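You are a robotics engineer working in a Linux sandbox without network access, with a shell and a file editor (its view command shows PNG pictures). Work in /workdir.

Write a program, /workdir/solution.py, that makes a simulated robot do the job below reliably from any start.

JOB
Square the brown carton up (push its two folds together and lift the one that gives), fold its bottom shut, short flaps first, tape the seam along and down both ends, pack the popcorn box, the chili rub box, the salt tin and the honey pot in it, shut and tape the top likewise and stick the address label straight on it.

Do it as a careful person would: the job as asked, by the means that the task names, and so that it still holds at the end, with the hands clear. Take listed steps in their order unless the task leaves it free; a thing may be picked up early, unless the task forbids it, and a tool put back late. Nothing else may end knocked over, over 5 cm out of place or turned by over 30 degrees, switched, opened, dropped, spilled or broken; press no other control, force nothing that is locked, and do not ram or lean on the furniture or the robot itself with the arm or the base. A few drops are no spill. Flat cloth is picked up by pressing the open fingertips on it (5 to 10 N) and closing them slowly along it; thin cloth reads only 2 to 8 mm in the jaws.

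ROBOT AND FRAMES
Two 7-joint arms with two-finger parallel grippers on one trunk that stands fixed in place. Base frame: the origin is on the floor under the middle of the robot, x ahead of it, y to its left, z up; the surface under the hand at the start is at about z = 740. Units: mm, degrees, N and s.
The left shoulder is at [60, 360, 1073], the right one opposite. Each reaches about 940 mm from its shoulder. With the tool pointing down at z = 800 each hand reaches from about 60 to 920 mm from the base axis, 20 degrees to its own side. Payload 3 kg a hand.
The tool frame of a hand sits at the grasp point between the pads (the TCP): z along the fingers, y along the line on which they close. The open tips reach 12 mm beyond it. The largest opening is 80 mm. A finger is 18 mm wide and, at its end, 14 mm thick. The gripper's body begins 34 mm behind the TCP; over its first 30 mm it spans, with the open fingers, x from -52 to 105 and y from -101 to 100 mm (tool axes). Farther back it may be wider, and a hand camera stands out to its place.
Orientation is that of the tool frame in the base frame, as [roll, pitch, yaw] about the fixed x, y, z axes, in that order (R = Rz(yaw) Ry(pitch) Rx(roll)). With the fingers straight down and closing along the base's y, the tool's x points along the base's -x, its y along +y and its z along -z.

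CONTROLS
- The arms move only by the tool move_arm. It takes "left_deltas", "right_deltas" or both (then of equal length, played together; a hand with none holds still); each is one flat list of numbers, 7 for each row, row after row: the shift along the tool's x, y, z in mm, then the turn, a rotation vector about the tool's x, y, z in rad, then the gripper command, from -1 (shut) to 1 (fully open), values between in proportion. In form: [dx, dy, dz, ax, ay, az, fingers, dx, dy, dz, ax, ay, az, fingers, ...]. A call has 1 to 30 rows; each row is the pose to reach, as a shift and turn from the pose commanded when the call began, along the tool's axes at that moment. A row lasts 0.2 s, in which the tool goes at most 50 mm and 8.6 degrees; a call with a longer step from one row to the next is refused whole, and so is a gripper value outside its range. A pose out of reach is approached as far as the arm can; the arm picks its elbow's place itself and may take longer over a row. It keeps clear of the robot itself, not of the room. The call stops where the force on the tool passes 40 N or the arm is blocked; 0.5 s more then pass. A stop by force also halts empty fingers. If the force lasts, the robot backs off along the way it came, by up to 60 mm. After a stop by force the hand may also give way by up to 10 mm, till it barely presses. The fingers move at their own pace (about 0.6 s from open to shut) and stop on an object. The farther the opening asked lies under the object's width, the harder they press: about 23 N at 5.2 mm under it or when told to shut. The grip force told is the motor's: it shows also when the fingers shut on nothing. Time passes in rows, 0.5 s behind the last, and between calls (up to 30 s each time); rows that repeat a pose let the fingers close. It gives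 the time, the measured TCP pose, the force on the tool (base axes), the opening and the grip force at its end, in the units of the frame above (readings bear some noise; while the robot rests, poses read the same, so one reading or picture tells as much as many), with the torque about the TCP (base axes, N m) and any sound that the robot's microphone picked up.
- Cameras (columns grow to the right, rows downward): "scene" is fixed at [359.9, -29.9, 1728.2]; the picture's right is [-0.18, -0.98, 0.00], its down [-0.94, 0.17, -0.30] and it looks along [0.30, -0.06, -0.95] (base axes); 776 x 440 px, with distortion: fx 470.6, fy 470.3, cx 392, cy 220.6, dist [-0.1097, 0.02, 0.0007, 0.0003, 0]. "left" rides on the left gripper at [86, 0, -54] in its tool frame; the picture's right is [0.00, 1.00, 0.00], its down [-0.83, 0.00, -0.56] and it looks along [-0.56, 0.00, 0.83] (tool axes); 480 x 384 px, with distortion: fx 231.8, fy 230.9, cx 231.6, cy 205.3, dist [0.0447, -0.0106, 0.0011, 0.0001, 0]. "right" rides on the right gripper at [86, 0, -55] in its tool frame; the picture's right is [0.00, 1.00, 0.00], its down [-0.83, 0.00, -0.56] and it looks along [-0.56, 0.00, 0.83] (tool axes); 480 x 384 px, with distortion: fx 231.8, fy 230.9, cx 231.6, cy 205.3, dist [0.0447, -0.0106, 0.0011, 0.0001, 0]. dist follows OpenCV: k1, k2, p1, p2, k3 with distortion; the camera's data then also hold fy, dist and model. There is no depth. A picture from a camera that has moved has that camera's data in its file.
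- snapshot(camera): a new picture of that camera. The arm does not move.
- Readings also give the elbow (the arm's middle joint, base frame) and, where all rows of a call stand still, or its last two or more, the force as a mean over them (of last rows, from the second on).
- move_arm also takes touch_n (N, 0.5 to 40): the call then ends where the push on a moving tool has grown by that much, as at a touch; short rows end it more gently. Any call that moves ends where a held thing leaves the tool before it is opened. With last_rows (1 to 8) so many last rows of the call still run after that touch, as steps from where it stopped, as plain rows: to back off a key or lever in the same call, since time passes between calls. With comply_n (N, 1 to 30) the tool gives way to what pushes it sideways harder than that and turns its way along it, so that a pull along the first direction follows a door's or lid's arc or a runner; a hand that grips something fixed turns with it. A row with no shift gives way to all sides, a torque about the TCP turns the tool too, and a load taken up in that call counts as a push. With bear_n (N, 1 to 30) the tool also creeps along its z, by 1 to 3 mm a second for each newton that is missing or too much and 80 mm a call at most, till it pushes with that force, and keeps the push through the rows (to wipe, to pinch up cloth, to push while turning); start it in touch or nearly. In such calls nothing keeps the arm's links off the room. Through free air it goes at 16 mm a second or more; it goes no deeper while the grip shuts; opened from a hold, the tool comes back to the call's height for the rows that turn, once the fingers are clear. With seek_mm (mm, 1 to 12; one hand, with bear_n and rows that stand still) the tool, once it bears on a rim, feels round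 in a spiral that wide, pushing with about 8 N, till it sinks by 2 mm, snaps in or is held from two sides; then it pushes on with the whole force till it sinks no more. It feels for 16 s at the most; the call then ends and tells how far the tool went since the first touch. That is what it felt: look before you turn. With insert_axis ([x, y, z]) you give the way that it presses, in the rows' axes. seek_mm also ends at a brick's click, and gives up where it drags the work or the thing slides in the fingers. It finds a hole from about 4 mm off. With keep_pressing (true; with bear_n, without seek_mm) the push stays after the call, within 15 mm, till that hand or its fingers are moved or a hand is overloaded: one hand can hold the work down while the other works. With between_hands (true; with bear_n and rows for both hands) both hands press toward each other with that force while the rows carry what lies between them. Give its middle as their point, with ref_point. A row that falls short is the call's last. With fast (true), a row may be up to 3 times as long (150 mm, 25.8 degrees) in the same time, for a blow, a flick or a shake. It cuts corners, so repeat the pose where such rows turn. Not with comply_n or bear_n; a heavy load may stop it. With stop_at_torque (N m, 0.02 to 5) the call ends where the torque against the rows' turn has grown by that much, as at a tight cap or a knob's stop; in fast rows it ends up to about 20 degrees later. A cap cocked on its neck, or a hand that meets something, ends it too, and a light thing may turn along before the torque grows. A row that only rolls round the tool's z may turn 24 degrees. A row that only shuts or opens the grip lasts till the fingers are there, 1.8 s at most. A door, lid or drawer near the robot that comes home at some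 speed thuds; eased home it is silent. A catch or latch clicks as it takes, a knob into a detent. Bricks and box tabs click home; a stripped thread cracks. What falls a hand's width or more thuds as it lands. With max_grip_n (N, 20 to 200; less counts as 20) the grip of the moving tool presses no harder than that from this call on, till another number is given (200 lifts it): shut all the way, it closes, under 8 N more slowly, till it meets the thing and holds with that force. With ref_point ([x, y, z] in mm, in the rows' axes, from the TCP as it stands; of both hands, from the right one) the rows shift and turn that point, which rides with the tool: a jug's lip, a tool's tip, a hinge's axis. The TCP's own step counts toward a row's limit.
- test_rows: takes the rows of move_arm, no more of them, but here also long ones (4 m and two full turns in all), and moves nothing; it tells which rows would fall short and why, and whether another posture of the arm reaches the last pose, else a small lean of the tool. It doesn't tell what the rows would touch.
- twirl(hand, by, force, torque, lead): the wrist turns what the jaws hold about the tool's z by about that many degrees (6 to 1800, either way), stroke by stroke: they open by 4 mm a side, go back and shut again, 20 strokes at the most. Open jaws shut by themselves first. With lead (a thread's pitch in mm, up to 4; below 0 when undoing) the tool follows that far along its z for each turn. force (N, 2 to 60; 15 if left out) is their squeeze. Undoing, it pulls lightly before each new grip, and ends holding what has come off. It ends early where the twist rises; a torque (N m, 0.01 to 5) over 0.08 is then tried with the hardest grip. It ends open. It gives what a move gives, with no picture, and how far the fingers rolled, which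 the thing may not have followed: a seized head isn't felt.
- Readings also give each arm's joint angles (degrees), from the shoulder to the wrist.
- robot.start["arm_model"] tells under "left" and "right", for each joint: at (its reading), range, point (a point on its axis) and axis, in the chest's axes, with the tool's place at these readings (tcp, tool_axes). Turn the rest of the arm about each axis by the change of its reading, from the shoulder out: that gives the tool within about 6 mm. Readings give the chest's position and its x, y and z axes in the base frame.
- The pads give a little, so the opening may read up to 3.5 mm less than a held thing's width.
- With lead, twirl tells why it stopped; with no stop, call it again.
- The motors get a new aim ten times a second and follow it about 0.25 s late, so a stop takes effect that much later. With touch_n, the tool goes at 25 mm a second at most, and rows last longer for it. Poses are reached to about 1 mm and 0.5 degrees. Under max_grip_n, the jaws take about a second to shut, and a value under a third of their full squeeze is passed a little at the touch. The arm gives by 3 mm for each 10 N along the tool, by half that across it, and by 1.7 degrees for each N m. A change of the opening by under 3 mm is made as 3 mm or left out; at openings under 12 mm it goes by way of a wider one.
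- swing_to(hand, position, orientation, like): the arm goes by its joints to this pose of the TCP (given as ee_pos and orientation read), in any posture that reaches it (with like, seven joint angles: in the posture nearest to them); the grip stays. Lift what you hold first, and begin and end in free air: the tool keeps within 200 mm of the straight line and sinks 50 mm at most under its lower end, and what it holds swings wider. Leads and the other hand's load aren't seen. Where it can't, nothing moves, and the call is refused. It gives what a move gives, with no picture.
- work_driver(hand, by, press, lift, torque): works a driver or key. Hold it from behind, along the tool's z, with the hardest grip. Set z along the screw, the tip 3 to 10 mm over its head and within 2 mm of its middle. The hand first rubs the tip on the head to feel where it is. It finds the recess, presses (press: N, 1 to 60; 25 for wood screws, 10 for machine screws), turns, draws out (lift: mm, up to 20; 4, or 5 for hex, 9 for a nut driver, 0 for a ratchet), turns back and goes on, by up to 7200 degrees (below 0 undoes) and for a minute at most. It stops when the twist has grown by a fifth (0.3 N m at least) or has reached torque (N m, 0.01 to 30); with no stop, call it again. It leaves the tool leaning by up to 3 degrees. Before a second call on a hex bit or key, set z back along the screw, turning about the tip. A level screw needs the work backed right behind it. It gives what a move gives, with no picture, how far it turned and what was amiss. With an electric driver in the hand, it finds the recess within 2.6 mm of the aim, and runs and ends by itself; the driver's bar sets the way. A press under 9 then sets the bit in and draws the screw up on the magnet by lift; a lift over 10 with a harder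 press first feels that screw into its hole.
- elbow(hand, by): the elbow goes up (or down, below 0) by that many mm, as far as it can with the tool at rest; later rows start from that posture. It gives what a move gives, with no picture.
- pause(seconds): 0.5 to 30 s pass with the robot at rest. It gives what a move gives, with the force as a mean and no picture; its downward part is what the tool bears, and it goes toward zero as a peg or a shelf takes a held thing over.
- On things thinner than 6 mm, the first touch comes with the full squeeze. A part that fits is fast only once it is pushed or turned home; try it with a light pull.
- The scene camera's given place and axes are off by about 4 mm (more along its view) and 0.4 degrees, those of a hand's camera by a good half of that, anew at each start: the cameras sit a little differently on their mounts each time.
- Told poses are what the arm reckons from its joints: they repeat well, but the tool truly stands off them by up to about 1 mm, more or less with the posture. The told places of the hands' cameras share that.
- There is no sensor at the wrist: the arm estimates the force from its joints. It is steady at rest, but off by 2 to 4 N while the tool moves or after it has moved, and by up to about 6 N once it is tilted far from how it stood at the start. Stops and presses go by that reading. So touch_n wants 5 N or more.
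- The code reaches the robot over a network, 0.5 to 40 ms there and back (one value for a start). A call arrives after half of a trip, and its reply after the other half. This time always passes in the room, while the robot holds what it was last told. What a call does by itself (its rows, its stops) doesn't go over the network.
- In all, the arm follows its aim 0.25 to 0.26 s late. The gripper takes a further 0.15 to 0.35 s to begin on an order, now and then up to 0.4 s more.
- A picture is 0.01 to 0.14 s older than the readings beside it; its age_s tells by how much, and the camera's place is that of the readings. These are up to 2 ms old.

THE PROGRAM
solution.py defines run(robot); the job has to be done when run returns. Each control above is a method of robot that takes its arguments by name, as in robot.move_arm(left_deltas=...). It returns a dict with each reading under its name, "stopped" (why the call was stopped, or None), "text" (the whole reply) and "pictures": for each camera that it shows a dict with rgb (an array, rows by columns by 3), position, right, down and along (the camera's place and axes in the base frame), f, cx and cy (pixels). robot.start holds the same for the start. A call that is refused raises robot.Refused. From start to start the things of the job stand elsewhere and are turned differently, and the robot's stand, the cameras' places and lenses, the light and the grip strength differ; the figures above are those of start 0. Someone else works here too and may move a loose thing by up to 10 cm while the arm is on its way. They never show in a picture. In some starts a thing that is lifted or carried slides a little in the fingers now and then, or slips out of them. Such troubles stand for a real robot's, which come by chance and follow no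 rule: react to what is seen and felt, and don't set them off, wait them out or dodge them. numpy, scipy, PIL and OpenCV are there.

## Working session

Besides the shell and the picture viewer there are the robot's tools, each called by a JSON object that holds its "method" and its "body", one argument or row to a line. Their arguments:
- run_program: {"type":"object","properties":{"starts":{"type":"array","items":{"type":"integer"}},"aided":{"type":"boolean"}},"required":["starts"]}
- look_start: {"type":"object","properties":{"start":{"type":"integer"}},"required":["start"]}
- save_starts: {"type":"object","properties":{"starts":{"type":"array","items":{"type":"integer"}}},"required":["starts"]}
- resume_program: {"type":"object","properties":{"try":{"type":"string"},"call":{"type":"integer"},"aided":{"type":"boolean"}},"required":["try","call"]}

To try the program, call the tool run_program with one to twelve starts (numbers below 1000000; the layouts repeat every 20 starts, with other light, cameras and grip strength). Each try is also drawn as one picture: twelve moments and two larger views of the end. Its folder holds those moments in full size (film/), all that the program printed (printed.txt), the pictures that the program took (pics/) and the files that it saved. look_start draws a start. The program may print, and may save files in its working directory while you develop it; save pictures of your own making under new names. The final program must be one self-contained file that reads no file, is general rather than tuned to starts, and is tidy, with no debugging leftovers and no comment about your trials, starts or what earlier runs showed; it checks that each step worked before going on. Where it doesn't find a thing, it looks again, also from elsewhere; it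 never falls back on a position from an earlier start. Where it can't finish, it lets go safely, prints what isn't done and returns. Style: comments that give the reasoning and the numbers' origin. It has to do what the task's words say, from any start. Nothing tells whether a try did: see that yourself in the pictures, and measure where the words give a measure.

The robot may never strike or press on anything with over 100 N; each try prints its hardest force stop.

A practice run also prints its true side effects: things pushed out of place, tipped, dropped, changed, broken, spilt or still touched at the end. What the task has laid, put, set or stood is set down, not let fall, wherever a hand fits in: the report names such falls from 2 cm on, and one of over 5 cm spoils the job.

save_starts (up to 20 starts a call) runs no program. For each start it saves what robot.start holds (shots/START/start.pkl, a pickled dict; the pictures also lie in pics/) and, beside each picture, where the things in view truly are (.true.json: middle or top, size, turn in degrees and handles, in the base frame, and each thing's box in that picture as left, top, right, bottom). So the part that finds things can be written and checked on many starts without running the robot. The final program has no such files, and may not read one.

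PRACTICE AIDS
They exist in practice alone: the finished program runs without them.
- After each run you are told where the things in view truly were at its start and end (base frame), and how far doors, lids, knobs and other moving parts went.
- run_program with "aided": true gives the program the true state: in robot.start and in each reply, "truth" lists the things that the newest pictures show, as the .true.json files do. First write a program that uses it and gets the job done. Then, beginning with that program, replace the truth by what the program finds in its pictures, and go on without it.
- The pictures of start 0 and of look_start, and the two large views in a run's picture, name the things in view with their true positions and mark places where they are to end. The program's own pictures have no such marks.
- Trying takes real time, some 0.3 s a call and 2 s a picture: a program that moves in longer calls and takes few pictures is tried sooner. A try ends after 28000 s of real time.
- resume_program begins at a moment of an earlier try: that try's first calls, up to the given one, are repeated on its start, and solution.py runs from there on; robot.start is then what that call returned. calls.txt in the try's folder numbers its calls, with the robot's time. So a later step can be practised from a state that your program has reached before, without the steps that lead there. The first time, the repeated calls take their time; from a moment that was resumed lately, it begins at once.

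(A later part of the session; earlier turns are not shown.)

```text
start 133: the program ran to its end; ended at 610 s after 403 calls; force stops 0; side effects: none; picture: runs/089_start133/film.png
truly, at the start (base frame, mm): brown carton middle [678.0, -187.0, 742.0], turned -100.0 degrees; popcorn box middle [698.0, 26.0, 771.0], turned -93.0 degrees; brown carton inside top [632.0, -179.0, 818.0], turned -100.0 degrees; chili rub box middle [703.0, 132.0, 768.0], turned -93.0 degrees; salt tin middle [794.0, 24.0, 772.0], turned -93.0 degrees; honey pot middle [799.0, 124.0, 775.0], turned -93.0 degrees; address label middle [525.0, 61.0, 815.0], turned -112.0 degrees; label feeder middle [549.0, 51.0, 777.0], turned -112.0 degrees; brown carton back bottom flap middle [562.0, -319.0, 751.0], turned to 0.0 degrees (shut 90.0, open 0.0); brown carton back wall middle [651.0, -335.0, 751.0], turned to 178.0 degrees (shut 90.0, open 0.0); brown carton right bottom flap middle [559.0, -354.0, 744.0], turned to -0.0 degrees (shut 90.0, open 0.0); brown carton right wall middle [645.0, -370.0, 744.0], turned to 2.0 degrees (shut 90.0, open 0.0); brown carton front bottom flap middle [588.0, -171.0, 742.0], turned to 0.0 degrees (shut 90.0, open 0.0); brown carton left bottom flap middle [598.0, -137.0, 748.0], turned to 0.0 degrees (shut 90.0, open 0.0); brown carton left wall middle [684.0, -153.0, 748.0], turned to 2.0 degrees (shut 90.0, open 0.0); brown carton back top flap middle [741.0, -351.0, 751.0], turned to 0.0 degrees (shut 90.0, open 0.0)
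truly, at the end (base frame, mm): brown carton middle [678.0, -187.0, 742.0], turned -100.0 degrees; popcorn box middle [526.0, -235.0, 768.0], turned -122.0 degrees; brown carton inside top [632.0, -179.0, 819.0], turned -100.0 degrees; chili rub box middle [513.0, -152.0, 763.0], turned -153.0 degrees; salt tin middle [874.0, -30.0, 760.0], turned -79.0 degrees; honey pot middle [905.0, 112.0, 763.0], turned -93.0 degrees; address label middle [525.0, 61.0, 815.0], turned -112.0 degrees; brown carton back wall middle [652.0, -335.0, 751.0], turned to 178.0 degrees (shut 90.0, open 0.0); label feeder middle [549.0, 51.0, 777.0], turned -112.0 degrees; brown carton right wall middle [645.0, -370.0, 744.0], turned to 2.0 degrees (shut 90.0, open 0.0); brown carton back bottom flap middle [562.0, -319.0, 751.0], turned to 0.8 degrees (shut 90.0, open 0.0); brown carton left bottom flap middle [598.0, -137.0, 748.0], turned to 0.0 degrees (shut 90.0, open 0.0); brown carton back top flap middle [742.0, -351.0, 751.0], turned to 0.0 degrees (shut 90.0, open 0.0); brown carton right bottom flap middle [559.0, -354.0, 744.0], turned to -0.3 degrees (shut 90.0, open 0.0); brown carton left wall middle [684.0, -153.0, 748.0], turned to 2.0 degrees (shut 90.0, open 0.0); brown carton right top flap middle [732.0, -385.0, 744.0], turned to 0.0 degrees (shut 90.0, open 0.0)
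truly, parts that move: brown carton back bottom flap turns from 90 (shut) to 0 (open) degrees: 0 at the start, 0 to 1 on the way, 0.8 at the end; brown carton back wall turns from 90 (shut) to 0 (open) degrees: 178 at the start, 178 to 178 on the way, 178 at the end; brown carton right bottom flap turns from 90 (shut) to 0 (open) degrees: -0 at the start, -0.5 to -0 on the way, -0.3 at the end; brown carton right wall turns from 90 (shut) to 0 (open) degrees: 2 at the start, 2 to 2 on the way, 2 at the end; brown carton front bottom flap turns from 90 (shut) to 0 (open) degrees: 0 at the start, 0 to 0 on the way, 0 at the end; brown carton left bottom flap turns from 90 (shut) to 0 (open) degrees: 0 at the start, 0 to 0 on the way, 0 at the end; brown carton left wall turns from 90 (shut) to 0 (open) degrees: 2 at the start, 2 to 2 on the way, 2 at the end; brown carton back top flap turns from 90 (shut) to 0 (open) degrees: 0 at the start, 0 to 0 on the way, 0 at the end
p0 p0 c0 c0 s0 s9 h1 h1 h9

start 134: the program ran to its end; ended at 476 s after 319 calls; force stops 0; side effects: none; picture: runs/089_start134/film.png
truly, at the start (base frame, mm): brown carton middle [628.0, -185.0, 742.0], turned -90.0 degrees; popcorn box middle [700.0, 32.0, 771.0], turned -90.0 degrees; brown carton inside top [581.0, -185.0, 818.0], turned -90.0 degrees; chili rub box middle [700.0, 138.0, 768.0], turned -90.0 degrees; salt tin middle [796.0, 35.0, 772.0], turned -90.0 degrees; honey pot middle [796.0, 135.0, 775.0], turned -90.0 degrees; address label middle [537.0, 60.0, 815.0], turned -90.0 degrees; brown carton back bottom flap middle [537.0, -335.0, 751.0], turned to 0.0 degrees (shut 90.0, open 0.0); brown carton front bottom flap middle [537.0, -185.0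, 742.0], turned to 0.0 degrees (shut 90.0, open 0.0); brown carton left bottom flap middle [541.0, -150.0, 748.0], turned to 0.0 degrees (shut 90.0, open 0.0); brown carton right bottom flap middle [541.0, -370.0, 744.0], turned to -0.0 degrees (shut 90.0, open 0.0); brown carton back wall middle [628.0, -335.0, 751.0], turned to 178.0 degrees (shut 90.0, open 0.0); brown carton left wall middle [628.0, -150.0, 748.0], turned to 2.0 degrees (shut 90.0, open 0.0); label feeder middle [563.0, 60.0, 777.0], turned -90.0 degrees; brown carton right wall middle [628.0, -370.0, 744.0], turned to 2.0 degrees (shut 90.0, open 0.0); gift board middle [748.0, 85.0, 746.0], turned -90.0 degrees
truly, at the end (base frame, mm): popcorn box middle [539.0, -240.0, 771.0], turned -125.0 degrees; brown carton inside top [581.0, -185.0, 818.0], turned -90.0 degrees; chili rub box middle [528.0, -170.0, 773.0], turned -125.0 degrees; salt tin middle [835.0, -82.0, 766.0], turned 165.0 degrees; honey pot middle [602.0, -172.0, 774.0], turned -110.0 degrees; address label middle [537.0, 60.0, 815.0], turned -90.0 degrees; brown carton left wall middle [629.0, -150.0, 748.0], turned to 2.0 degrees (shut 90.0, open 0.0); brown carton left bottom flap middle [541.0, -150.0, 748.0], turned to 0.4 degrees (shut 90.0, open 0.0); brown carton front bottom flap middle [537.0, -185.0, 742.0], turned to 0.0 degrees (shut 90.0, open 0.0); brown carton left top flap middle [716.0, -150.0, 748.0], turned to 0.0 degrees (shut 90.0, open 0.0); brown carton front top flap middle [720.0, -185.0, 742.0], turned to 0.0 degrees (shut 90.0, open 0.0); brown carton back wall middle [629.0, -335.0, 751.0], turned to 178.0 degrees (shut 90.0, open 0.0); brown carton back bottom flap middle [537.0, -335.0, 751.0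], turned to 0.5 degrees (shut 90.0, open 0.0); brown carton back top flap middle [720.0, -335.0, 751.0], turned to 0.0 degrees (shut 90.0, open 0.0); label feeder middle [563.0, 60.0, 777.0], turned -90.0 degrees; red tape gun middle [659.0, -560.0, 769.0], turned 0.0 degrees
truly, parts that move: brown carton back bottom flap turns from 90 (shut) to 0 (open) degrees: 0 at the start, 0 to 0.5 on the way, 0.5 at the end; brown carton front bottom flap turns from 90 (shut) to 0 (open) degrees: 0 at the start, 0 to 0 on the way, 0 at the end; brown carton left bottom flap turns from 90 (shut) to 0 (open) degrees: 0 at the start, 0 to 0.4 on the way, 0.4 at the end; brown carton right bottom flap turns from 90 (shut) to 0 (open) degrees: -0 at the start, -0.1 to -0 on the way, -0.1 at the end; brown carton back wall turns from 90 (shut) to 0 (open) degrees: 178 at the start, 178 to 178 on the way, 178 at the end; brown carton left wall turns from 90 (shut) to 0 (open) degrees: 2 at the start, 2 to 2 on the way, 2 at the end; brown carton right wall turns from 90 (shut) to 0 (open) degrees: 2 at the start, 2 to 2 on the way, 2 at the end; brown carton back top flap turns from 90 (shut) to 0 (open) degrees: 0 at the start, 0 to 0 on the way, 0 at the end
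p0 p0 c0 c0 s0 s0 s9 h0 h0 h0 h0

start 135: the program ran to its end; ended at 395 s after 269 calls; force stops 0; side effects: none; picture: runs/089_start135/film.png
truly, at the start (base frame, mm): brown carton middle [616.0, -185.0, 742.0], turned -81.0 degrees; popcorn box middle [706.0, 38.0, 771.0], turned -100.0 degrees; brown carton inside top [569.0, -193.0, 818.0], turned -81.0 degrees; chili rub box middle [724.0, 143.0, 768.0], turned -100.0 degrees; salt tin middle [801.0, 25.0, 772.0], turned -100.0 degrees; honey pot middle [818.0, 124.0, 775.0], turned -100.0 degrees; address label middle [546.0, 81.0, 815.0], turned -85.0 degrees; label feeder middle [572.0, 83.0, 777.0], turned -85.0 degrees; brown carton back wall middle [640.0, -333.0, 751.0], turned to 178.0 degrees (shut 90.0, open 0.0); brown carton back bottom flap middle [550.0, -348.0, 751.0], turned to 0.0 degrees (shut 90.0, open 0.0); brown carton right wall middle [646.0, -368.0, 744.0], turned to 2.0 degrees (shut 90.0, open 0.0); brown carton back top flap middle [730.0, -318.0, 751.0], turned to 0.0 degrees (shut 90.0, open 0.0); brown carton right bottom flap middle [560.0, -382.0, 744.0], turned to -0.0 degrees (shut 90.0, open 0.0); brown carton left wall middle [610.0, -151.0, 748.0], turned to 2.0 degrees (shut 90.0, open 0.0); brown carton front bottom flap middle [525.0, -200.0, 742.0], turned to 0.0 degrees (shut 90.0, open 0.0); brown carton right top flap middle [732.0, -354.0, 744.0], turned to -0.0 degrees (shut 90.0, open 0.0)
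truly, at the end (base frame, mm): brown carton middle [616.0, -185.0, 742.0], turned -81.0 degrees; popcorn box middle [536.0, -241.0, 771.0], turned -125.0 degrees; brown carton inside top [569.0, -193.0, 818.0], turned -81.0 degrees; chili rub box middle [520.0, -164.0, 766.0], turned -125.0 degrees; salt tin middle [602.0, -236.0, 773.0], turned -110.0 degrees; honey pot middle [837.0, 75.0, 776.0], turned -165.0 degrees; address label middle [546.0, 81.0, 815.0], turned -85.0 degrees; brown carton back wall middle [640.0, -333.0, 751.0], turned to 178.0 degrees (shut 90.0, open 0.0); brown carton right wall middle [646.0, -368.0, 744.0], turned to 2.0 degrees (shut 90.0, open 0.0); brown carton back top flap middle [730.0, -318.0, 751.0], turned to 0.0 degrees (shut 90.0, open 0.0); brown carton back bottom flap middle [550.0, -348.0, 751.0], turned to 0.4 degrees (shut 90.0, open 0.0); label feeder middle [572.0, 83.0, 777.0], turned -85.0 degrees; brown carton left top flap middle [696.0, -136.0, 748.0], turned to 0.0 degrees (shut 90.0, open 0.0); brown carton left wall middle [610.0, -151.0, 748.0], turned to 2.0 degrees (shut 90.0, open 0.0); brown carton right bottom flap middle [560.0, -382.0, 744.0], turned to -0.0 degrees (shut 90.0, open 0.0); brown carton right top flap middle [732.0, -354.0, 744.0], turned to -0.0 degrees (shut 90.0, open 0.0)
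truly, parts that move: brown carton back wall turns from 90 (shut) to 0 (open) degrees: 178 at the start, 178 to 178 on the way, 178 at the end; brown carton back bottom flap turns from 90 (shut) to 0 (open) degrees: 0 at the start, 0 to 0.5 on the way, 0.4 at the end; brown carton right wall turns from 90 (shut) to 0 (open) degrees: 2 at the start, 2 to 2 on the way, 2 at the end; brown carton back top flap turns from 90 (shut) to 0 (open) degrees: 0 at the start, 0 to 0 on the way, 0 at the end; brown carton right bottom flap turns from 90 (shut) to 0 (open) degrees: -0 at the start, -0.1 to -0 on the way, -0 at the end; brown carton left wall turns from 90 (shut) to 0 (open) degrees: 2 at the start, 2 to 2 on the way, 2 at the end; brown carton front bottom flap turns from 90 (shut) to 0 (open) degrees: 0 at the start, 0 to 0 on the way, 0 at the end; brown carton right top flap turns from 90 (shut) to 0 (open) degrees: -0 at the start, -0 to -0 on the way, -0 at the end
p0 p0 c0 c0 s0 s0 s0 s0 h9

start 136: the program ran to its end; ended at 615 s after 414 calls; force stops 0; side effects: none; picture: runs/089_start136/film.png
truly, at the start (base frame, mm): brown carton middle [624.0, -167.0, 742.0], turned -99.0 degrees; popcorn box middle [709.0, 34.0, 771.0], turned -96.0 degrees; brown carton inside top [578.0, -160.0, 818.0], turned -99.0 degrees; chili rub box middle [721.0, 139.0, 768.0], turned -96.0 degrees; salt tin middle [805.0, 26.0, 772.0], turned -96.0 degrees; honey pot middle [816.0, 125.0, 775.0], turned -96.0 degrees; address label middle [541.0, 83.0, 815.0], turned -85.0 degrees; label feeder middle [567.0, 85.0, 777.0], turned -85.0 degrees; brown carton back bottom flap middle [510.0, -301.0, 751.0], turned to 0.0 degrees (shut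 90.0, open 0.0); brown carton right bottom flap middle [508.0, -336.0, 744.0], turned to -0.0 degrees (shut 90.0, open 0.0); brown carton back wall middle [600.0, -315.0, 751.0], turned to 178.0 degrees (shut 90.0, open 0.0); brown carton right wall middle [594.0, -350.0, 744.0], turned to 2.0 degrees (shut 90.0, open 0.0); gift board middle [763.0, 81.0, 746.0], turned -96.0 degrees; brown carton back top flap middle [690.0, -330.0, 751.0], turned to 0.0 degrees (shut 90.0, open 0.0); brown carton right top flap middle [681.0, -364.0, 744.0], turned to -0.0 degrees (shut 90.0, open 0.0); brown carton front bottom flap middle [534.0, -153.0, 742.0], turned to 0.0 degrees (shut 90.0, open 0.0)
truly, at the end (base frame, mm): popcorn box middle [743.0, 51.0, 771.0], turned -98.0 degrees; brown carton inside top [578.0, -160.0, 818.0], turned -99.0 degrees; chili rub box middle [722.0, 139.0, 768.0], turned -95.0 degrees; salt tin middle [600.0, -238.0, 773.0], turned -107.0 degrees; honey pot middle [602.0, -171.0, 774.0], turned -114.0 degrees; address label middle [541.0, 83.0, 815.0], turned -85.0 degrees; brown carton left wall middle [630.0, -133.0, 748.0], turned to 2.0 degrees (shut 90.0, open 0.0); brown carton left bottom flap middle [543.0, -119.0, 748.0], turned to 0.0 degrees (shut 90.0, open 0.0); brown carton front bottom flap middle [534.0, -153.0, 742.0], turned to 0.0 degrees (shut 90.0, open 0.0); brown carton left top flap middle [716.0, -147.0, 748.0], turned to 0.0 degrees (shut 90.0, open 0.0); brown carton front top flap middle [714.0, -182.0, 742.0], turned to 0.0 degrees (shut 90.0, open 0.0); brown carton back wall middle [600.0, -315.0, 751.0], turned to 178.0 degrees (shut 90.0, open 0.0); brown carton back bottom flap middle [510.0, -301.0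, 751.0], turned to 0.0 degrees (shut 90.0, open 0.0); brown carton back top flap middle [690.0, -330.0, 751.0], turned to 0.0 degrees (shut 90.0, open 0.0); brown carton right wall middle [594.0, -350.0, 744.0], turned to 2.0 degrees (shut 90.0, open 0.0); brown carton right bottom flap middle [508.0, -336.0, 744.0], turned to -0.0 degrees (shut 90.0, open 0.0)
truly, parts that move: brown carton back bottom flap turns from 90 (shut) to 0 (open) degrees: 0 at the start, 0 to 0 on the way, 0 at the end; brown carton right bottom flap turns from 90 (shut) to 0 (open) degrees: -0 at the start, -0 to -0 on the way, -0 at the end; brown carton back wall turns from 90 (shut) to 0 (open) degrees: 178 at the start, 178 to 178 on the way, 178 at the end; brown carton right wall turns from 90 (shut) to 0 (open) degrees: 2 at the start, 2 to 2 on the way, 2 at the end; brown carton back top flap turns from 90 (shut) to 0 (open) degrees: 0 at the start, 0 to 0 on the way, 0 at the end; brown carton right top flap turns from 90 (shut) to 0 (open) degrees: -0 at the start, -0 to -0 on the way, -0 at the end; brown carton front bottom flap turns from 90 (shut) to 0 (open) degrees: 0 at the start, 0 to 0 on the way, 0 at the end; brown carton left wall turns from 90 (shut) to 0 (open) degrees: 2 at the start, 2 to 2 on the way, 2 at the end
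p0 p9 s0 s0 s0 s0 h0 h0 h0 h1

start 137: the program ran to its end; ended at 345 s after 221 calls; force stops 0; side effects: none; picture: runs/089_start137/film.png
truly, at the start (base frame, mm): brown carton middle [623.0, -194.0, 742.0], turned -102.0 degrees; popcorn box middle [691.0, 44.0, 771.0], turned -94.0 degrees; brown carton inside top [577.0, -185.0, 818.0], turned -102.0 degrees; chili rub box middle [698.0, 150.0, 768.0], turned -94.0 degrees; salt tin middle [787.0, 40.0, 772.0], turned -94.0 degrees; honey pot middle [794.0, 140.0, 775.0], turned -94.0 degrees; address label middle [506.0, 85.0, 815.0], turned -97.0 degrees; label feeder middle [532.0, 82.0, 777.0], turned -97.0 degrees; brown carton back wall middle [592.0, -341.0, 751.0], turned to 178.0 degrees (shut 90.0, open 0.0); brown carton back bottom flap middle [503.0, -323.0, 751.0], turned to 0.0 degrees (shut 90.0, open 0.0); brown carton right wall middle [585.0, -376.0, 744.0], turned to 2.0 degrees (shut 90.0, open 0.0); brown carton back top flap middle [682.0, -360.0, 751.0], turned to 0.0 degrees (shut 90.0, open 0.0); brown carton right bottom flap middle [500.0, -358.0, 744.0], turned to -0.0 degrees (shut 90.0, open 0.0); brown carton right top flap middle [671.0, -393.0, 744.0], turned to -0.0 degrees (shut 90.0, open 0.0); brown carton front bottom flap middle [533.0, -176.0, 742.0], turned to 0.0 degrees (shut 90.0, open 0.0); brown carton left wall middle [630.0, -160.0, 748.0], turned to 2.0 degrees (shut 90.0, open 0.0)
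truly, at the end (base frame, mm): popcorn box middle [535.0, -239.0, 771.0], turned -125.0 degrees; brown carton inside top [577.0, -185.0, 818.0], turned -102.0 degrees; chili rub box middle [521.0, -163.0, 767.0], turned -125.0 degrees; salt tin middle [601.0, -236.0, 773.0], turned -99.0 degrees; honey pot middle [601.0, -171.0, 774.0], turned -114.0 degrees; address label middle [506.0, 85.0, 815.0], turned -97.0 degrees; brown carton left wall middle [630.0, -160.0, 748.0], turned to 2.0 degrees (shut 90.0, open 0.0); brown carton left bottom flap middle [544.0, -142.0, 748.0], turned to 0.3 degrees (shut 90.0, open 0.0); brown carton front bottom flap middle [533.0, -176.0, 742.0], turned to 0.0 degrees (shut 90.0, open 0.0); brown carton left top flap middle [715.0, -178.0, 748.0], turned to 0.0 degrees (shut 90.0, open 0.0); brown carton front top flap middle [712.0, -213.0, 742.0], turned to 0.0 degrees (shut 90.0, open 0.0); brown carton back wall middle [592.0, -341.0, 751.0], turned to 178.0 degrees (shut 90.0, open 0.0); brown carton back bottom flap middle [503.0, -323.0, 751.0], turned to 0.5 degrees (shut 90.0, open 0.0); red tape gun middle [635.0, -585.0, 769.0], turned 2.0 degrees; brown carton back top flap middle [682.0, -360.0, 751.0], turned to 0.0 degrees (shut 90.0, open 0.0); brown carton right wall middle [585.0, -376.0, 744.0], turned to 2.0 degrees (shut 90.0, open 0.0)
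truly, parts that move: brown carton back wall turns from 90 (shut) to 0 (open) degrees: 178 at the start, 178 to 178 on the way, 178 at the end; brown carton back bottom flap turns from 90 (shut) to 0 (open) degrees: 0 at the start, 0 to 0.5 on the way, 0.5 at the end; brown carton right wall turns from 90 (shut) to 0 (open) degrees: 2 at the start, 2 to 2 on the way, 2 at the end; brown carton back top flap turns from 90 (shut) to 0 (open) degrees: 0 at the start, 0 to 0 on the way, 0 at the end; brown carton right bottom flap turns from 90 (shut) to 0 (open) degrees: -0 at the start, -0.1 to -0 on the way, -0.1 at the end; brown carton right top flap turns from 90 (shut) to 0 (open) degrees: -0 at the start, -0 to -0 on the way, -0 at the end; brown carton front bottom flap turns from 90 (shut) to 0 (open) degrees: 0 at the start, 0 to 0 on the way, 0 at the end; brown carton left wall turns from 90 (shut) to 0 (open) degrees: 2 at the start, 2 to 2 on the way, 2 at the end
p0 p0 c0 c0 s0 s0 s0 s0 h0 h0 h0 h0

start 138: the program ran to its end; ended at 472 s after 320 calls; force stops 0; side effects: none; picture: runs/089_start138/film.png
truly, at the start (base frame, mm): brown carton middle [585.0, -218.0, 742.0], turned -96.0 degrees; popcorn box middle [695.0, 21.0, 771.0], turned -101.0 degrees; brown carton inside top [538.0, -213.0, 818.0], turned -96.0 degrees; chili rub box middle [715.0, 125.0, 768.0], turned -101.0 degrees; salt tin middle [790.0, 6.0, 772.0], turned -101.0 degrees; honey pot middle [809.0, 104.0, 775.0], turned -101.0 degrees; address label middle [528.0, 35.0, 815.0], turned -99.0 degrees; label feeder middle [554.0, 31.0, 777.0], turned -99.0 degrees; gift board middle [752.0, 64.0, 746.0], turned -101.0 degrees; brown carton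 back wall middle [569.0, -367.0, 751.0], turned to 178.0 degrees (shut 90.0, open 0.0); brown carton back top flap middle [660.0, -376.0, 751.0], turned to 0.0 degrees (shut 90.0, open 0.0); brown carton back bottom flap middle [478.0, -357.0, 751.0], turned to 0.0 degrees (shut 90.0, open 0.0); brown carton left wall middle [588.0, -183.0, 748.0], turned to 2.0 degrees (shut 90.0, open 0.0); brown carton front top flap middle [676.0, -227.0, 742.0], turned to 0.0 degrees (shut 90.0, open 0.0); brown carton left top flap middle [675.0, -192.0, 748.0], turned to 0.0 degrees (shut 90.0, open 0.0); brown carton front bottom flap middle [494.0, -208.0, 742.0], turned to 0.0 degrees (shut 90.0, open 0.0)
truly, at the end (base frame, mm): brown carton middle [585.0, -218.0, 742.0], turned -96.0 degrees; popcorn box middle [533.0, -236.0, 771.0], turned -125.0 degrees; brown carton inside top [538.0, -213.0, 818.0], turned -96.0 degrees; chili rub box middle [521.0, -163.0, 765.0], turned -125.0 degrees; salt tin middle [831.0, 33.0, 778.0], turned -63.0 degrees; honey pot middle [897.0, 157.0, 764.0], turned -65.0 degrees; address label middle [528.0, 35.0, 815.0], turned -99.0 degrees; label feeder middle [554.0, 31.0, 777.0], turned -99.0 degrees; brown carton back top flap middle [660.0, -376.0, 751.0], turned to 0.0 degrees (shut 90.0, open 0.0); brown carton back wall middle [569.0, -367.0, 751.0], turned to 178.0 degrees (shut 90.0, open 0.0); brown carton front top flap middle [676.0, -227.0, 742.0], turned to 0.0 degrees (shut 90.0, open 0.0); brown carton left wall middle [588.0, -183.0, 748.0], turned to 2.0 degrees (shut 90.0, open 0.0); brown carton left top flap middle [675.0, -192.0, 748.0], turned to 0.0 degrees (shut 90.0, open 0.0); brown carton back bottom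 flap middle [478.0, -357.0, 751.0], turned to 0.4 degrees (shut 90.0, open 0.0); gift board middle [752.0, 64.0, 746.0], turned -101.0 degrees; brown carton left bottom flap middle [501.0, -174.0, 748.0], turned to 0.4 degrees (shut 90.0, open 0.0)
truly, parts that move: brown carton back wall turns from 90 (shut) to 0 (open) degrees: 178 at the start, 178 to 178 on the way, 178 at the end; brown carton back top flap turns from 90 (shut) to 0 (open) degrees: 0 at the start, 0 to 0 on the way, 0 at the end; brown carton back bottom flap turns from 90 (shut) to 0 (open) degrees: 0 at the start, 0 to 0.5 on the way, 0.4 at the end; brown carton left wall turns from 90 (shut) to 0 (open) degrees: 2 at the start, 2 to 2 on the way, 2 at the end; brown carton front top flap turns from 90 (shut) to 0 (open) degrees: 0 at the start, 0 to 0 on the way, 0 at the end; brown carton left top flap turns from 90 (shut) to 0 (open) degrees: 0 at the start, 0 to 0 on the way, 0 at the end; brown carton front bottom flap turns from 90 (shut) to 0 (open) degrees: 0 at the start, 0 to 0 on the way, 0 at the end; brown carton left bottom flap turns from 90 (shut) to 0 (open) degrees: 0 at the start, 0 to 0.4 on the way, 0.4 at the end
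p0 p0 c0 c0 s0 s9 h0 h9

start 139: the program ran to its end; ended at 851 s after 583 calls; force stops 0; side effects: none; picture: runs/089_start139/film.png
truly, at the start (base frame, mm): brown carton middle [658.0, -201.0, 742.0], turned -83.0 degrees; popcorn box middle [705.0, 30.0, 771.0], turned -96.0 degrees; brown carton inside top [612.0, -206.0, 818.0], turned -83.0 degrees; chili rub box middle [716.0, 135.0, 768.0], turned -96.0 degrees; salt tin middle [801.0, 23.0, 772.0], turned -96.0 degrees; honey pot middle [812.0, 122.0, 775.0], turned -96.0 degrees; address label middle [525.0, 31.0, 815.0], turned -82.0 degrees; label feeder middle [551.0, 35.0, 777.0], turned -82.0 degrees; brown carton back bottom flap middle [585.0, -360.0, 751.0], turned to 0.0 degrees (shut 90.0, open 0.0); brown carton front bottom flap middle [568.0, -211.0, 742.0], turned to 0.0 degrees (shut 90.0, open 0.0); brown carton right bottom flap middle [593.0, -395.0, 744.0], turned to -0.0 degrees (shut 90.0, open 0.0); brown carton left bottom flap middle [567.0, -176.0, 748.0], turned to 0.0 degrees (shut 90.0, open 0.0); gift board middle [758.0, 77.0, 746.0], turned -96.0 degrees; brown carton back wall middle [676.0, -350.0, 751.0], turned to 178.0 degrees (shut 90.0, open 0.0); brown carton right wall middle [680.0, -385.0, 744.0], turned to 2.0 degrees (shut 90.0, open 0.0); brown carton left wall middle [654.0, -166.0, 748.0], turned to 2.0 degrees (shut 90.0, open 0.0)
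truly, at the end (base frame, mm): brown carton middle [658.0, -201.0, 742.0], turned -83.0 degrees; popcorn box middle [702.0, 40.0, 771.0], turned -101.0 degrees; brown carton inside top [612.0, -206.0, 818.0], turned -83.0 degrees; chili rub box middle [760.0, 128.0, 768.0], turned -95.0 degrees; salt tin middle [601.0, -235.0, 772.0], turned -100.0 degrees; honey pot middle [933.0, 97.0, 763.0], turned -100.0 degrees; address label middle [525.0, 31.0, 815.0], turned -82.0 degrees; label feeder middle [551.0, 35.0, 777.0], turned -82.0 degrees; brown carton back wall middle [676.0, -350.0, 751.0], turned to 178.0 degrees (shut 90.0, open 0.0); brown carton back bottom flap middle [585.0, -360.0, 751.0], turned to 0.2 degrees (shut 90.0, open 0.0); brown carton right wall middle [680.0, -385.0, 744.0], turned to 2.0 degrees (shut 90.0, open 0.0); brown carton right bottom flap middle [593.0, -395.0, 744.0], turned to -0.0 degrees (shut 90.0, open 0.0); brown carton left wall middle [654.0, -166.0, 748.0], turned to 2.0 degrees (shut 90.0, open 0.0); brown carton back top flap middle [767.0, -339.0, 751.0], turned to 0.0 degrees (shut 90.0, open 0.0); brown carton left bottom flap middle [567.0, -176.0, 748.0], turned to 0.4 degrees (shut 90.0, open 0.0); brown carton left top flap middle [741.0, -156.0, 748.0], turned to 0.0 degrees (shut 90.0, open 0.0)
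truly, parts that move: brown carton back bottom flap turns from 90 (shut) to 0 (open) degrees: 0 at the start, 0 to 0.2 on the way, 0.2 at the end; brown carton front bottom flap turns from 90 (shut) to 0 (open) degrees: 0 at the start, 0 to 0 on the way, 0 at the end; brown carton right bottom flap turns from 90 (shut) to 0 (open) degrees: -0 at the start, -0 to -0 on the way, -0 at the end; brown carton left bottom flap turns from 90 (shut) to 0 (open) degrees: 0 at the start, 0 to 0.4 on the way, 0.4 at the end; brown carton back wall turns from 90 (shut) to 0 (open) degrees: 178 at the start, 178 to 178 on the way, 178 at the end; brown carton right wall turns from 90 (shut) to 0 (open) degrees: 2 at the start, 2 to 2 on the way, 2 at the end; brown carton left wall turns from 90 (shut) to 0 (open) degrees: 2 at the start, 2 to 2 on the way, 2 at the end; brown carton back top flap turns from 90 (shut) to 0 (open) degrees: 0 at the start, 0 to 0 on the way, 0 at the end
p0 p9 c0 c9 s0 s0 s0 s1 h9

start 140: the program ran to its end; ended at 380 s after 237 calls; force stops 0; side effects: none; picture: runs/089_start140/film.png
truly, at the start (base frame, mm): brown carton middle [613.0, -196.0, 742.0], turned -108.0 degrees; popcorn box middle [704.0, 40.0, 771.0], turned -89.0 degrees; brown carton inside top [568.0, -181.0, 818.0], turned -108.0 degrees; chili rub box middle [703.0, 146.0, 768.0], turned -89.0 degrees; salt tin middle [800.0, 45.0, 772.0], turned -89.0 degrees; honey pot middle [799.0, 145.0, 775.0], turned -89.0 degrees; address label middle [541.0, 80.0, 815.0], turned -101.0 degrees; label feeder middle [566.0, 75.0, 777.0], turned -101.0 degrees; brown carton back wall middle [568.0, -339.0, 751.0], turned to 178.0 degrees (shut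 90.0, open 0.0); brown carton back top flap middle [655.0, -366.0, 751.0], turned to 0.0 degrees (shut 90.0, open 0.0); brown carton left wall middle [624.0, -162.0, 748.0], turned to 2.0 degrees (shut 90.0, open 0.0); gift board middle [752.0, 94.0, 746.0], turned -89.0 degrees; brown carton front top flap middle [700.0, -223.0, 742.0], turned to 0.0 degrees (shut 90.0, open 0.0); brown carton left top flap middle [707.0, -189.0, 748.0], turned to 0.0 degrees (shut 90.0, open 0.0); brown carton right wall middle [557.0, -372.0, 744.0], turned to 2.0 degrees (shut 90.0, open 0.0); brown carton back bottom flap middle [481.0, -311.0, 751.0], turned to 0.0 degrees (shut 90.0, open 0.0)
truly, at the end (base frame, mm): popcorn box middle [535.0, -239.0, 772.0], turned -124.0 degrees; brown carton inside top [568.0, -182.0, 818.0], turned -108.0 degrees; chili rub box middle [521.0, -164.0, 767.0], turned -125.0 degrees; salt tin middle [601.0, -237.0, 773.0], turned -102.0 degrees; honey pot middle [602.0, -172.0, 774.0], turned -112.0 degrees; address label middle [541.0, 80.0, 815.0], turned -101.0 degrees; brown carton left wall middle [624.0, -162.0, 748.0], turned to 2.0 degrees (shut 90.0, open 0.0); brown carton left bottom flap middle [541.0, -136.0, 748.0], turned to 0.4 degrees (shut 90.0, open 0.0); brown carton front bottom flap middle [526.0, -168.0, 742.0], turned to 0.0 degrees (shut 90.0, open 0.0); brown carton left top flap middle [707.0, -189.0, 748.0], turned to 0.0 degrees (shut 90.0, open 0.0); brown carton front top flap middle [700.0, -224.0, 742.0], turned to 0.0 degrees (shut 90.0, open 0.0); brown carton back wall middle [568.0, -339.0, 751.0], turned to 178.0 degrees (shut 90.0, open 0.0); brown carton back bottom flap middle [481.0, -311.0,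 751.0], turned to 0.5 degrees (shut 90.0, open 0.0); brown carton back top flap middle [655.0, -366.0, 751.0], turned to 0.0 degrees (shut 90.0, open 0.0); red tape gun middle [658.0, -577.0, 769.0], turned 2.0 degrees; brown carton right wall middle [557.0, -372.0, 744.0], turned to 2.0 degrees (shut 90.0, open 0.0)
truly, parts that move: brown carton back wall turns from 90 (shut) to 0 (open) degrees: 178 at the start, 178 to 178 on the way, 178 at the end; brown carton back top flap turns from 90 (shut) to 0 (open) degrees: 0 at the start, 0 to 0 on the way, 0 at the end; brown carton left wall turns from 90 (shut) to 0 (open) degrees: 2 at the start, 2 to 2 on the way, 2 at the end; brown carton front top flap turns from 90 (shut) to 0 (open) degrees: 0 at the start, 0 to 0 on the way, 0 at the end; brown carton left top flap turns from 90 (shut) to 0 (open) degrees: 0 at the start, 0 to 0 on the way, 0 at the end; brown carton right wall turns from 90 (shut) to 0 (open) degrees: 2 at the start, 2 to 2 on the way, 2 at the end; brown carton back bottom flap turns from 90 (shut) to 0 (open) degrees: 0 at the start, 0 to 0.5 on the way, 0.5 at the end; brown carton right top flap turns from 90 (shut) to 0 (open) degrees: -0 at the start, -0 to -0 on the way, -0 at the end
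p0 p0 c0 c0 s0 s0 s0 s0 h0 h0 h0 h0

start 141: the program ran to its end; ended at 520 s after 351 calls; force stops 0; side effects: none; picture: runs/089_start141/film.png
truly, at the start (base frame, mm): brown carton middle [680.0, -177.0, 742.0], turned -110.0 degrees; popcorn box middle [706.0, 23.0, 771.0], turned -94.0 degrees; brown carton inside top [636.0, -161.0, 818.0], turned -110.0 degrees; chili rub box middle [714.0, 129.0, 768.0], turned -94.0 degrees; salt tin middle [802.0, 19.0, 772.0], turned -94.0 degrees; honey pot middle [809.0, 119.0, 775.0], turned -94.0 degrees; address label middle [532.0, 60.0, 815.0], turned -76.0 degrees; brown carton back wall middle [628.0, -318.0, 751.0], turned to 178.0 degrees (shut 90.0, open 0.0); brown carton back bottom flap middle [543.0, -287.0, 751.0], turned to 0.0 degrees (shut 90.0, open 0.0); brown carton right wall middle [616.0, -351.0, 744.0], turned to 2.0 degrees (shut 90.0, open 0.0); brown carton right bottom flap middle [534.0, -321.0, 744.0], turned to -0.0 degrees (shut 90.0, open 0.0); brown carton back top flap middle [714.0, -349.0, 751.0], turned to 0.0 degrees (shut 90.0, open 0.0); brown carton front bottom flap middle [594.0, -146.0, 742.0], turned to 0.0 degrees (shut 90.0, open 0.0); brown carton left wall middle [692.0, -144.0, 748.0], turned to 2.0 degrees (shut 90.0, open 0.0); brown carton right top flap middle [699.0, -381.0, 744.0], turned to -0.0 degrees (shut 90.0, open 0.0); brown carton left bottom flap middle [610.0, -114.0, 748.0], turned to 0.0 degrees (shut 90.0, open 0.0)
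truly, at the end (base frame, mm): brown carton middle [680.0, -177.0, 742.0], turned -110.0 degrees; popcorn box middle [535.0, -239.0, 771.0], turned -125.0 degrees; brown carton inside top [636.0, -161.0, 818.0], turned -110.0 degrees; chili rub box middle [517.0, -158.0, 758.0], turned -122.0 degrees; salt tin middle [840.0, -194.0, 760.0], turned 162.0 degrees; honey pot middle [901.0, 225.0, 763.0], turned 8.0 degrees; address label middle [532.0, 60.0, 815.0], turned -76.0 degrees; brown carton back wall middle [629.0, -318.0, 751.0], turned to 178.0 degrees (shut 90.0, open 0.0); brown carton right wall middle [617.0, -351.0, 744.0], turned to 2.0 degrees (shut 90.0, open 0.0); brown carton left bottom flap middle [610.0, -114.0, 748.0], turned to 0.4 degrees (shut 90.0, open 0.0); brown carton back top flap middle [714.0, -349.0, 751.0], turned to 0.0 degrees (shut 90.0, open 0.0); label feeder middle [557.0, 66.0, 777.0], turned -76.0 degrees; brown carton right top flap middle [699.0, -381.0, 744.0], turned to 0.0 degrees (shut 90.0, open 0.0); brown carton left wall middle [692.0, -144.0, 748.0], turned to 2.0 degrees (shut 90.0, open 0.0); brown carton back bottom flap middle [543.0, -287.0, 751.0], turned to 0.5 degrees (shut 90.0, open 0.0); brown carton front bottom flap middle [594.0, -146.0, 742.0], turned to -0.0 degrees (shut 90.0, open 0.0)
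truly, parts that move: brown carton back wall turns from 90 (shut) to 0 (open) degrees: 178 at the start, 178 to 178 on the way, 178 at the end; brown carton back bottom flap turns from 90 (shut) to 0 (open) degrees: 0 at the start, 0 to 0.6 on the way, 0.5 at the end; brown carton right wall turns from 90 (shut) to 0 (open) degrees: 2 at the start, 2 to 2 on the way, 2 at the end; brown carton right bottom flap turns from 90 (shut) to 0 (open) degrees: -0 at the start, -0.1 to -0 on the way, -0.1 at the end; brown carton back top flap turns from 90 (shut) to 0 (open) degrees: 0 at the start, 0 to 0 on the way, 0 at the end; brown carton front bottom flap turns from 90 (shut) to 0 (open) degrees: 0 at the start, 0 to 0 on the way, -0 at the end; brown carton left wall turns from 90 (shut) to 0 (open) degrees: 2 at the start, 2 to 2 on the way, 2 at the end; brown carton right top flap turns from 90 (shut) to 0 (open) degrees: -0 at the start, -0 to -0 on the way, 0 at the end
p1 p0 c0 c0 s9 h0 h9
```

```bash
cd /workdir && ls && cat mk.sh && wc -l src/*.py && ls runs | tail -20
```

```text
__pycache__
c_job_v1.py
dd.py
dev.py
devtail.py
fake.py
kin.py
legs.py
lg.sh
lg8.sh
lg9.sh
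lib0.py
mk.sh
mont.py
pics
runs
se.py
search.py
sheet.py
shots
solution.py
solution_v7.py
src
src_v2
src_v3
src_v4
src_v5
src_v6
src_v7
start0
steps.py
t1.py
t_all.py
t_b223.py
t_box.py
t_col.py
t_cover.py
t_fall.py
t_flap.py
t_flap2.py
t_g213.py
t_good.py
t_held.py
t_hsv.py
t_ik.py
t_ik2.py
t_ik3.py
t_k.py
t_lab.py
t_lean.py
t_mask.py
t_one.py
t_pad.py
t_pick.py
t_reach.py
t_right.py
t_see.py
t_show.py
t_sw.py
t_tape.py
t_tape2.py
t_tp.py
tab.py
v
v1.png
v2.png
v3.png
v4.png
ver.py
vis0.py
vt.py
x1.py
x10.py
x2.py
x3.py
x4.py
x5.py
x6.py
x7.py
x8.py
x9.py
x_shoot.py
#!/bin/bash
# mk.sh truth|dev|final [extra.py]
cd /workdir
B=src/b_see.py; [ -f $B ] || B=src/b_stub.py
cat src/a_base.py $B src/c_job.py > solution.py
[ "$1" = final ] && exit 0
[ "$1" = truth ] && echo "USE_TRUTH = True" >> solution.py
[ -n "$2" ] && cat $2 >> solution.py
cat devtail.py >> solution.py
python -c "import ast;ast.parse(open('solution.py').read())"
  221 src/a_base.py
  462 src/b_see.py
   23 src/b_stub.py
  882 src/c_job.py
 1588 total
088_start216
088_start217
088_start218
088_start219
088_start220
088_start221
088_start222
088_start223
089_start130
089_start131
089_start132
089_start133
089_start134
089_start135
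089_start136
089_start137
089_start138
089_start139
089_start140
089_start141
```

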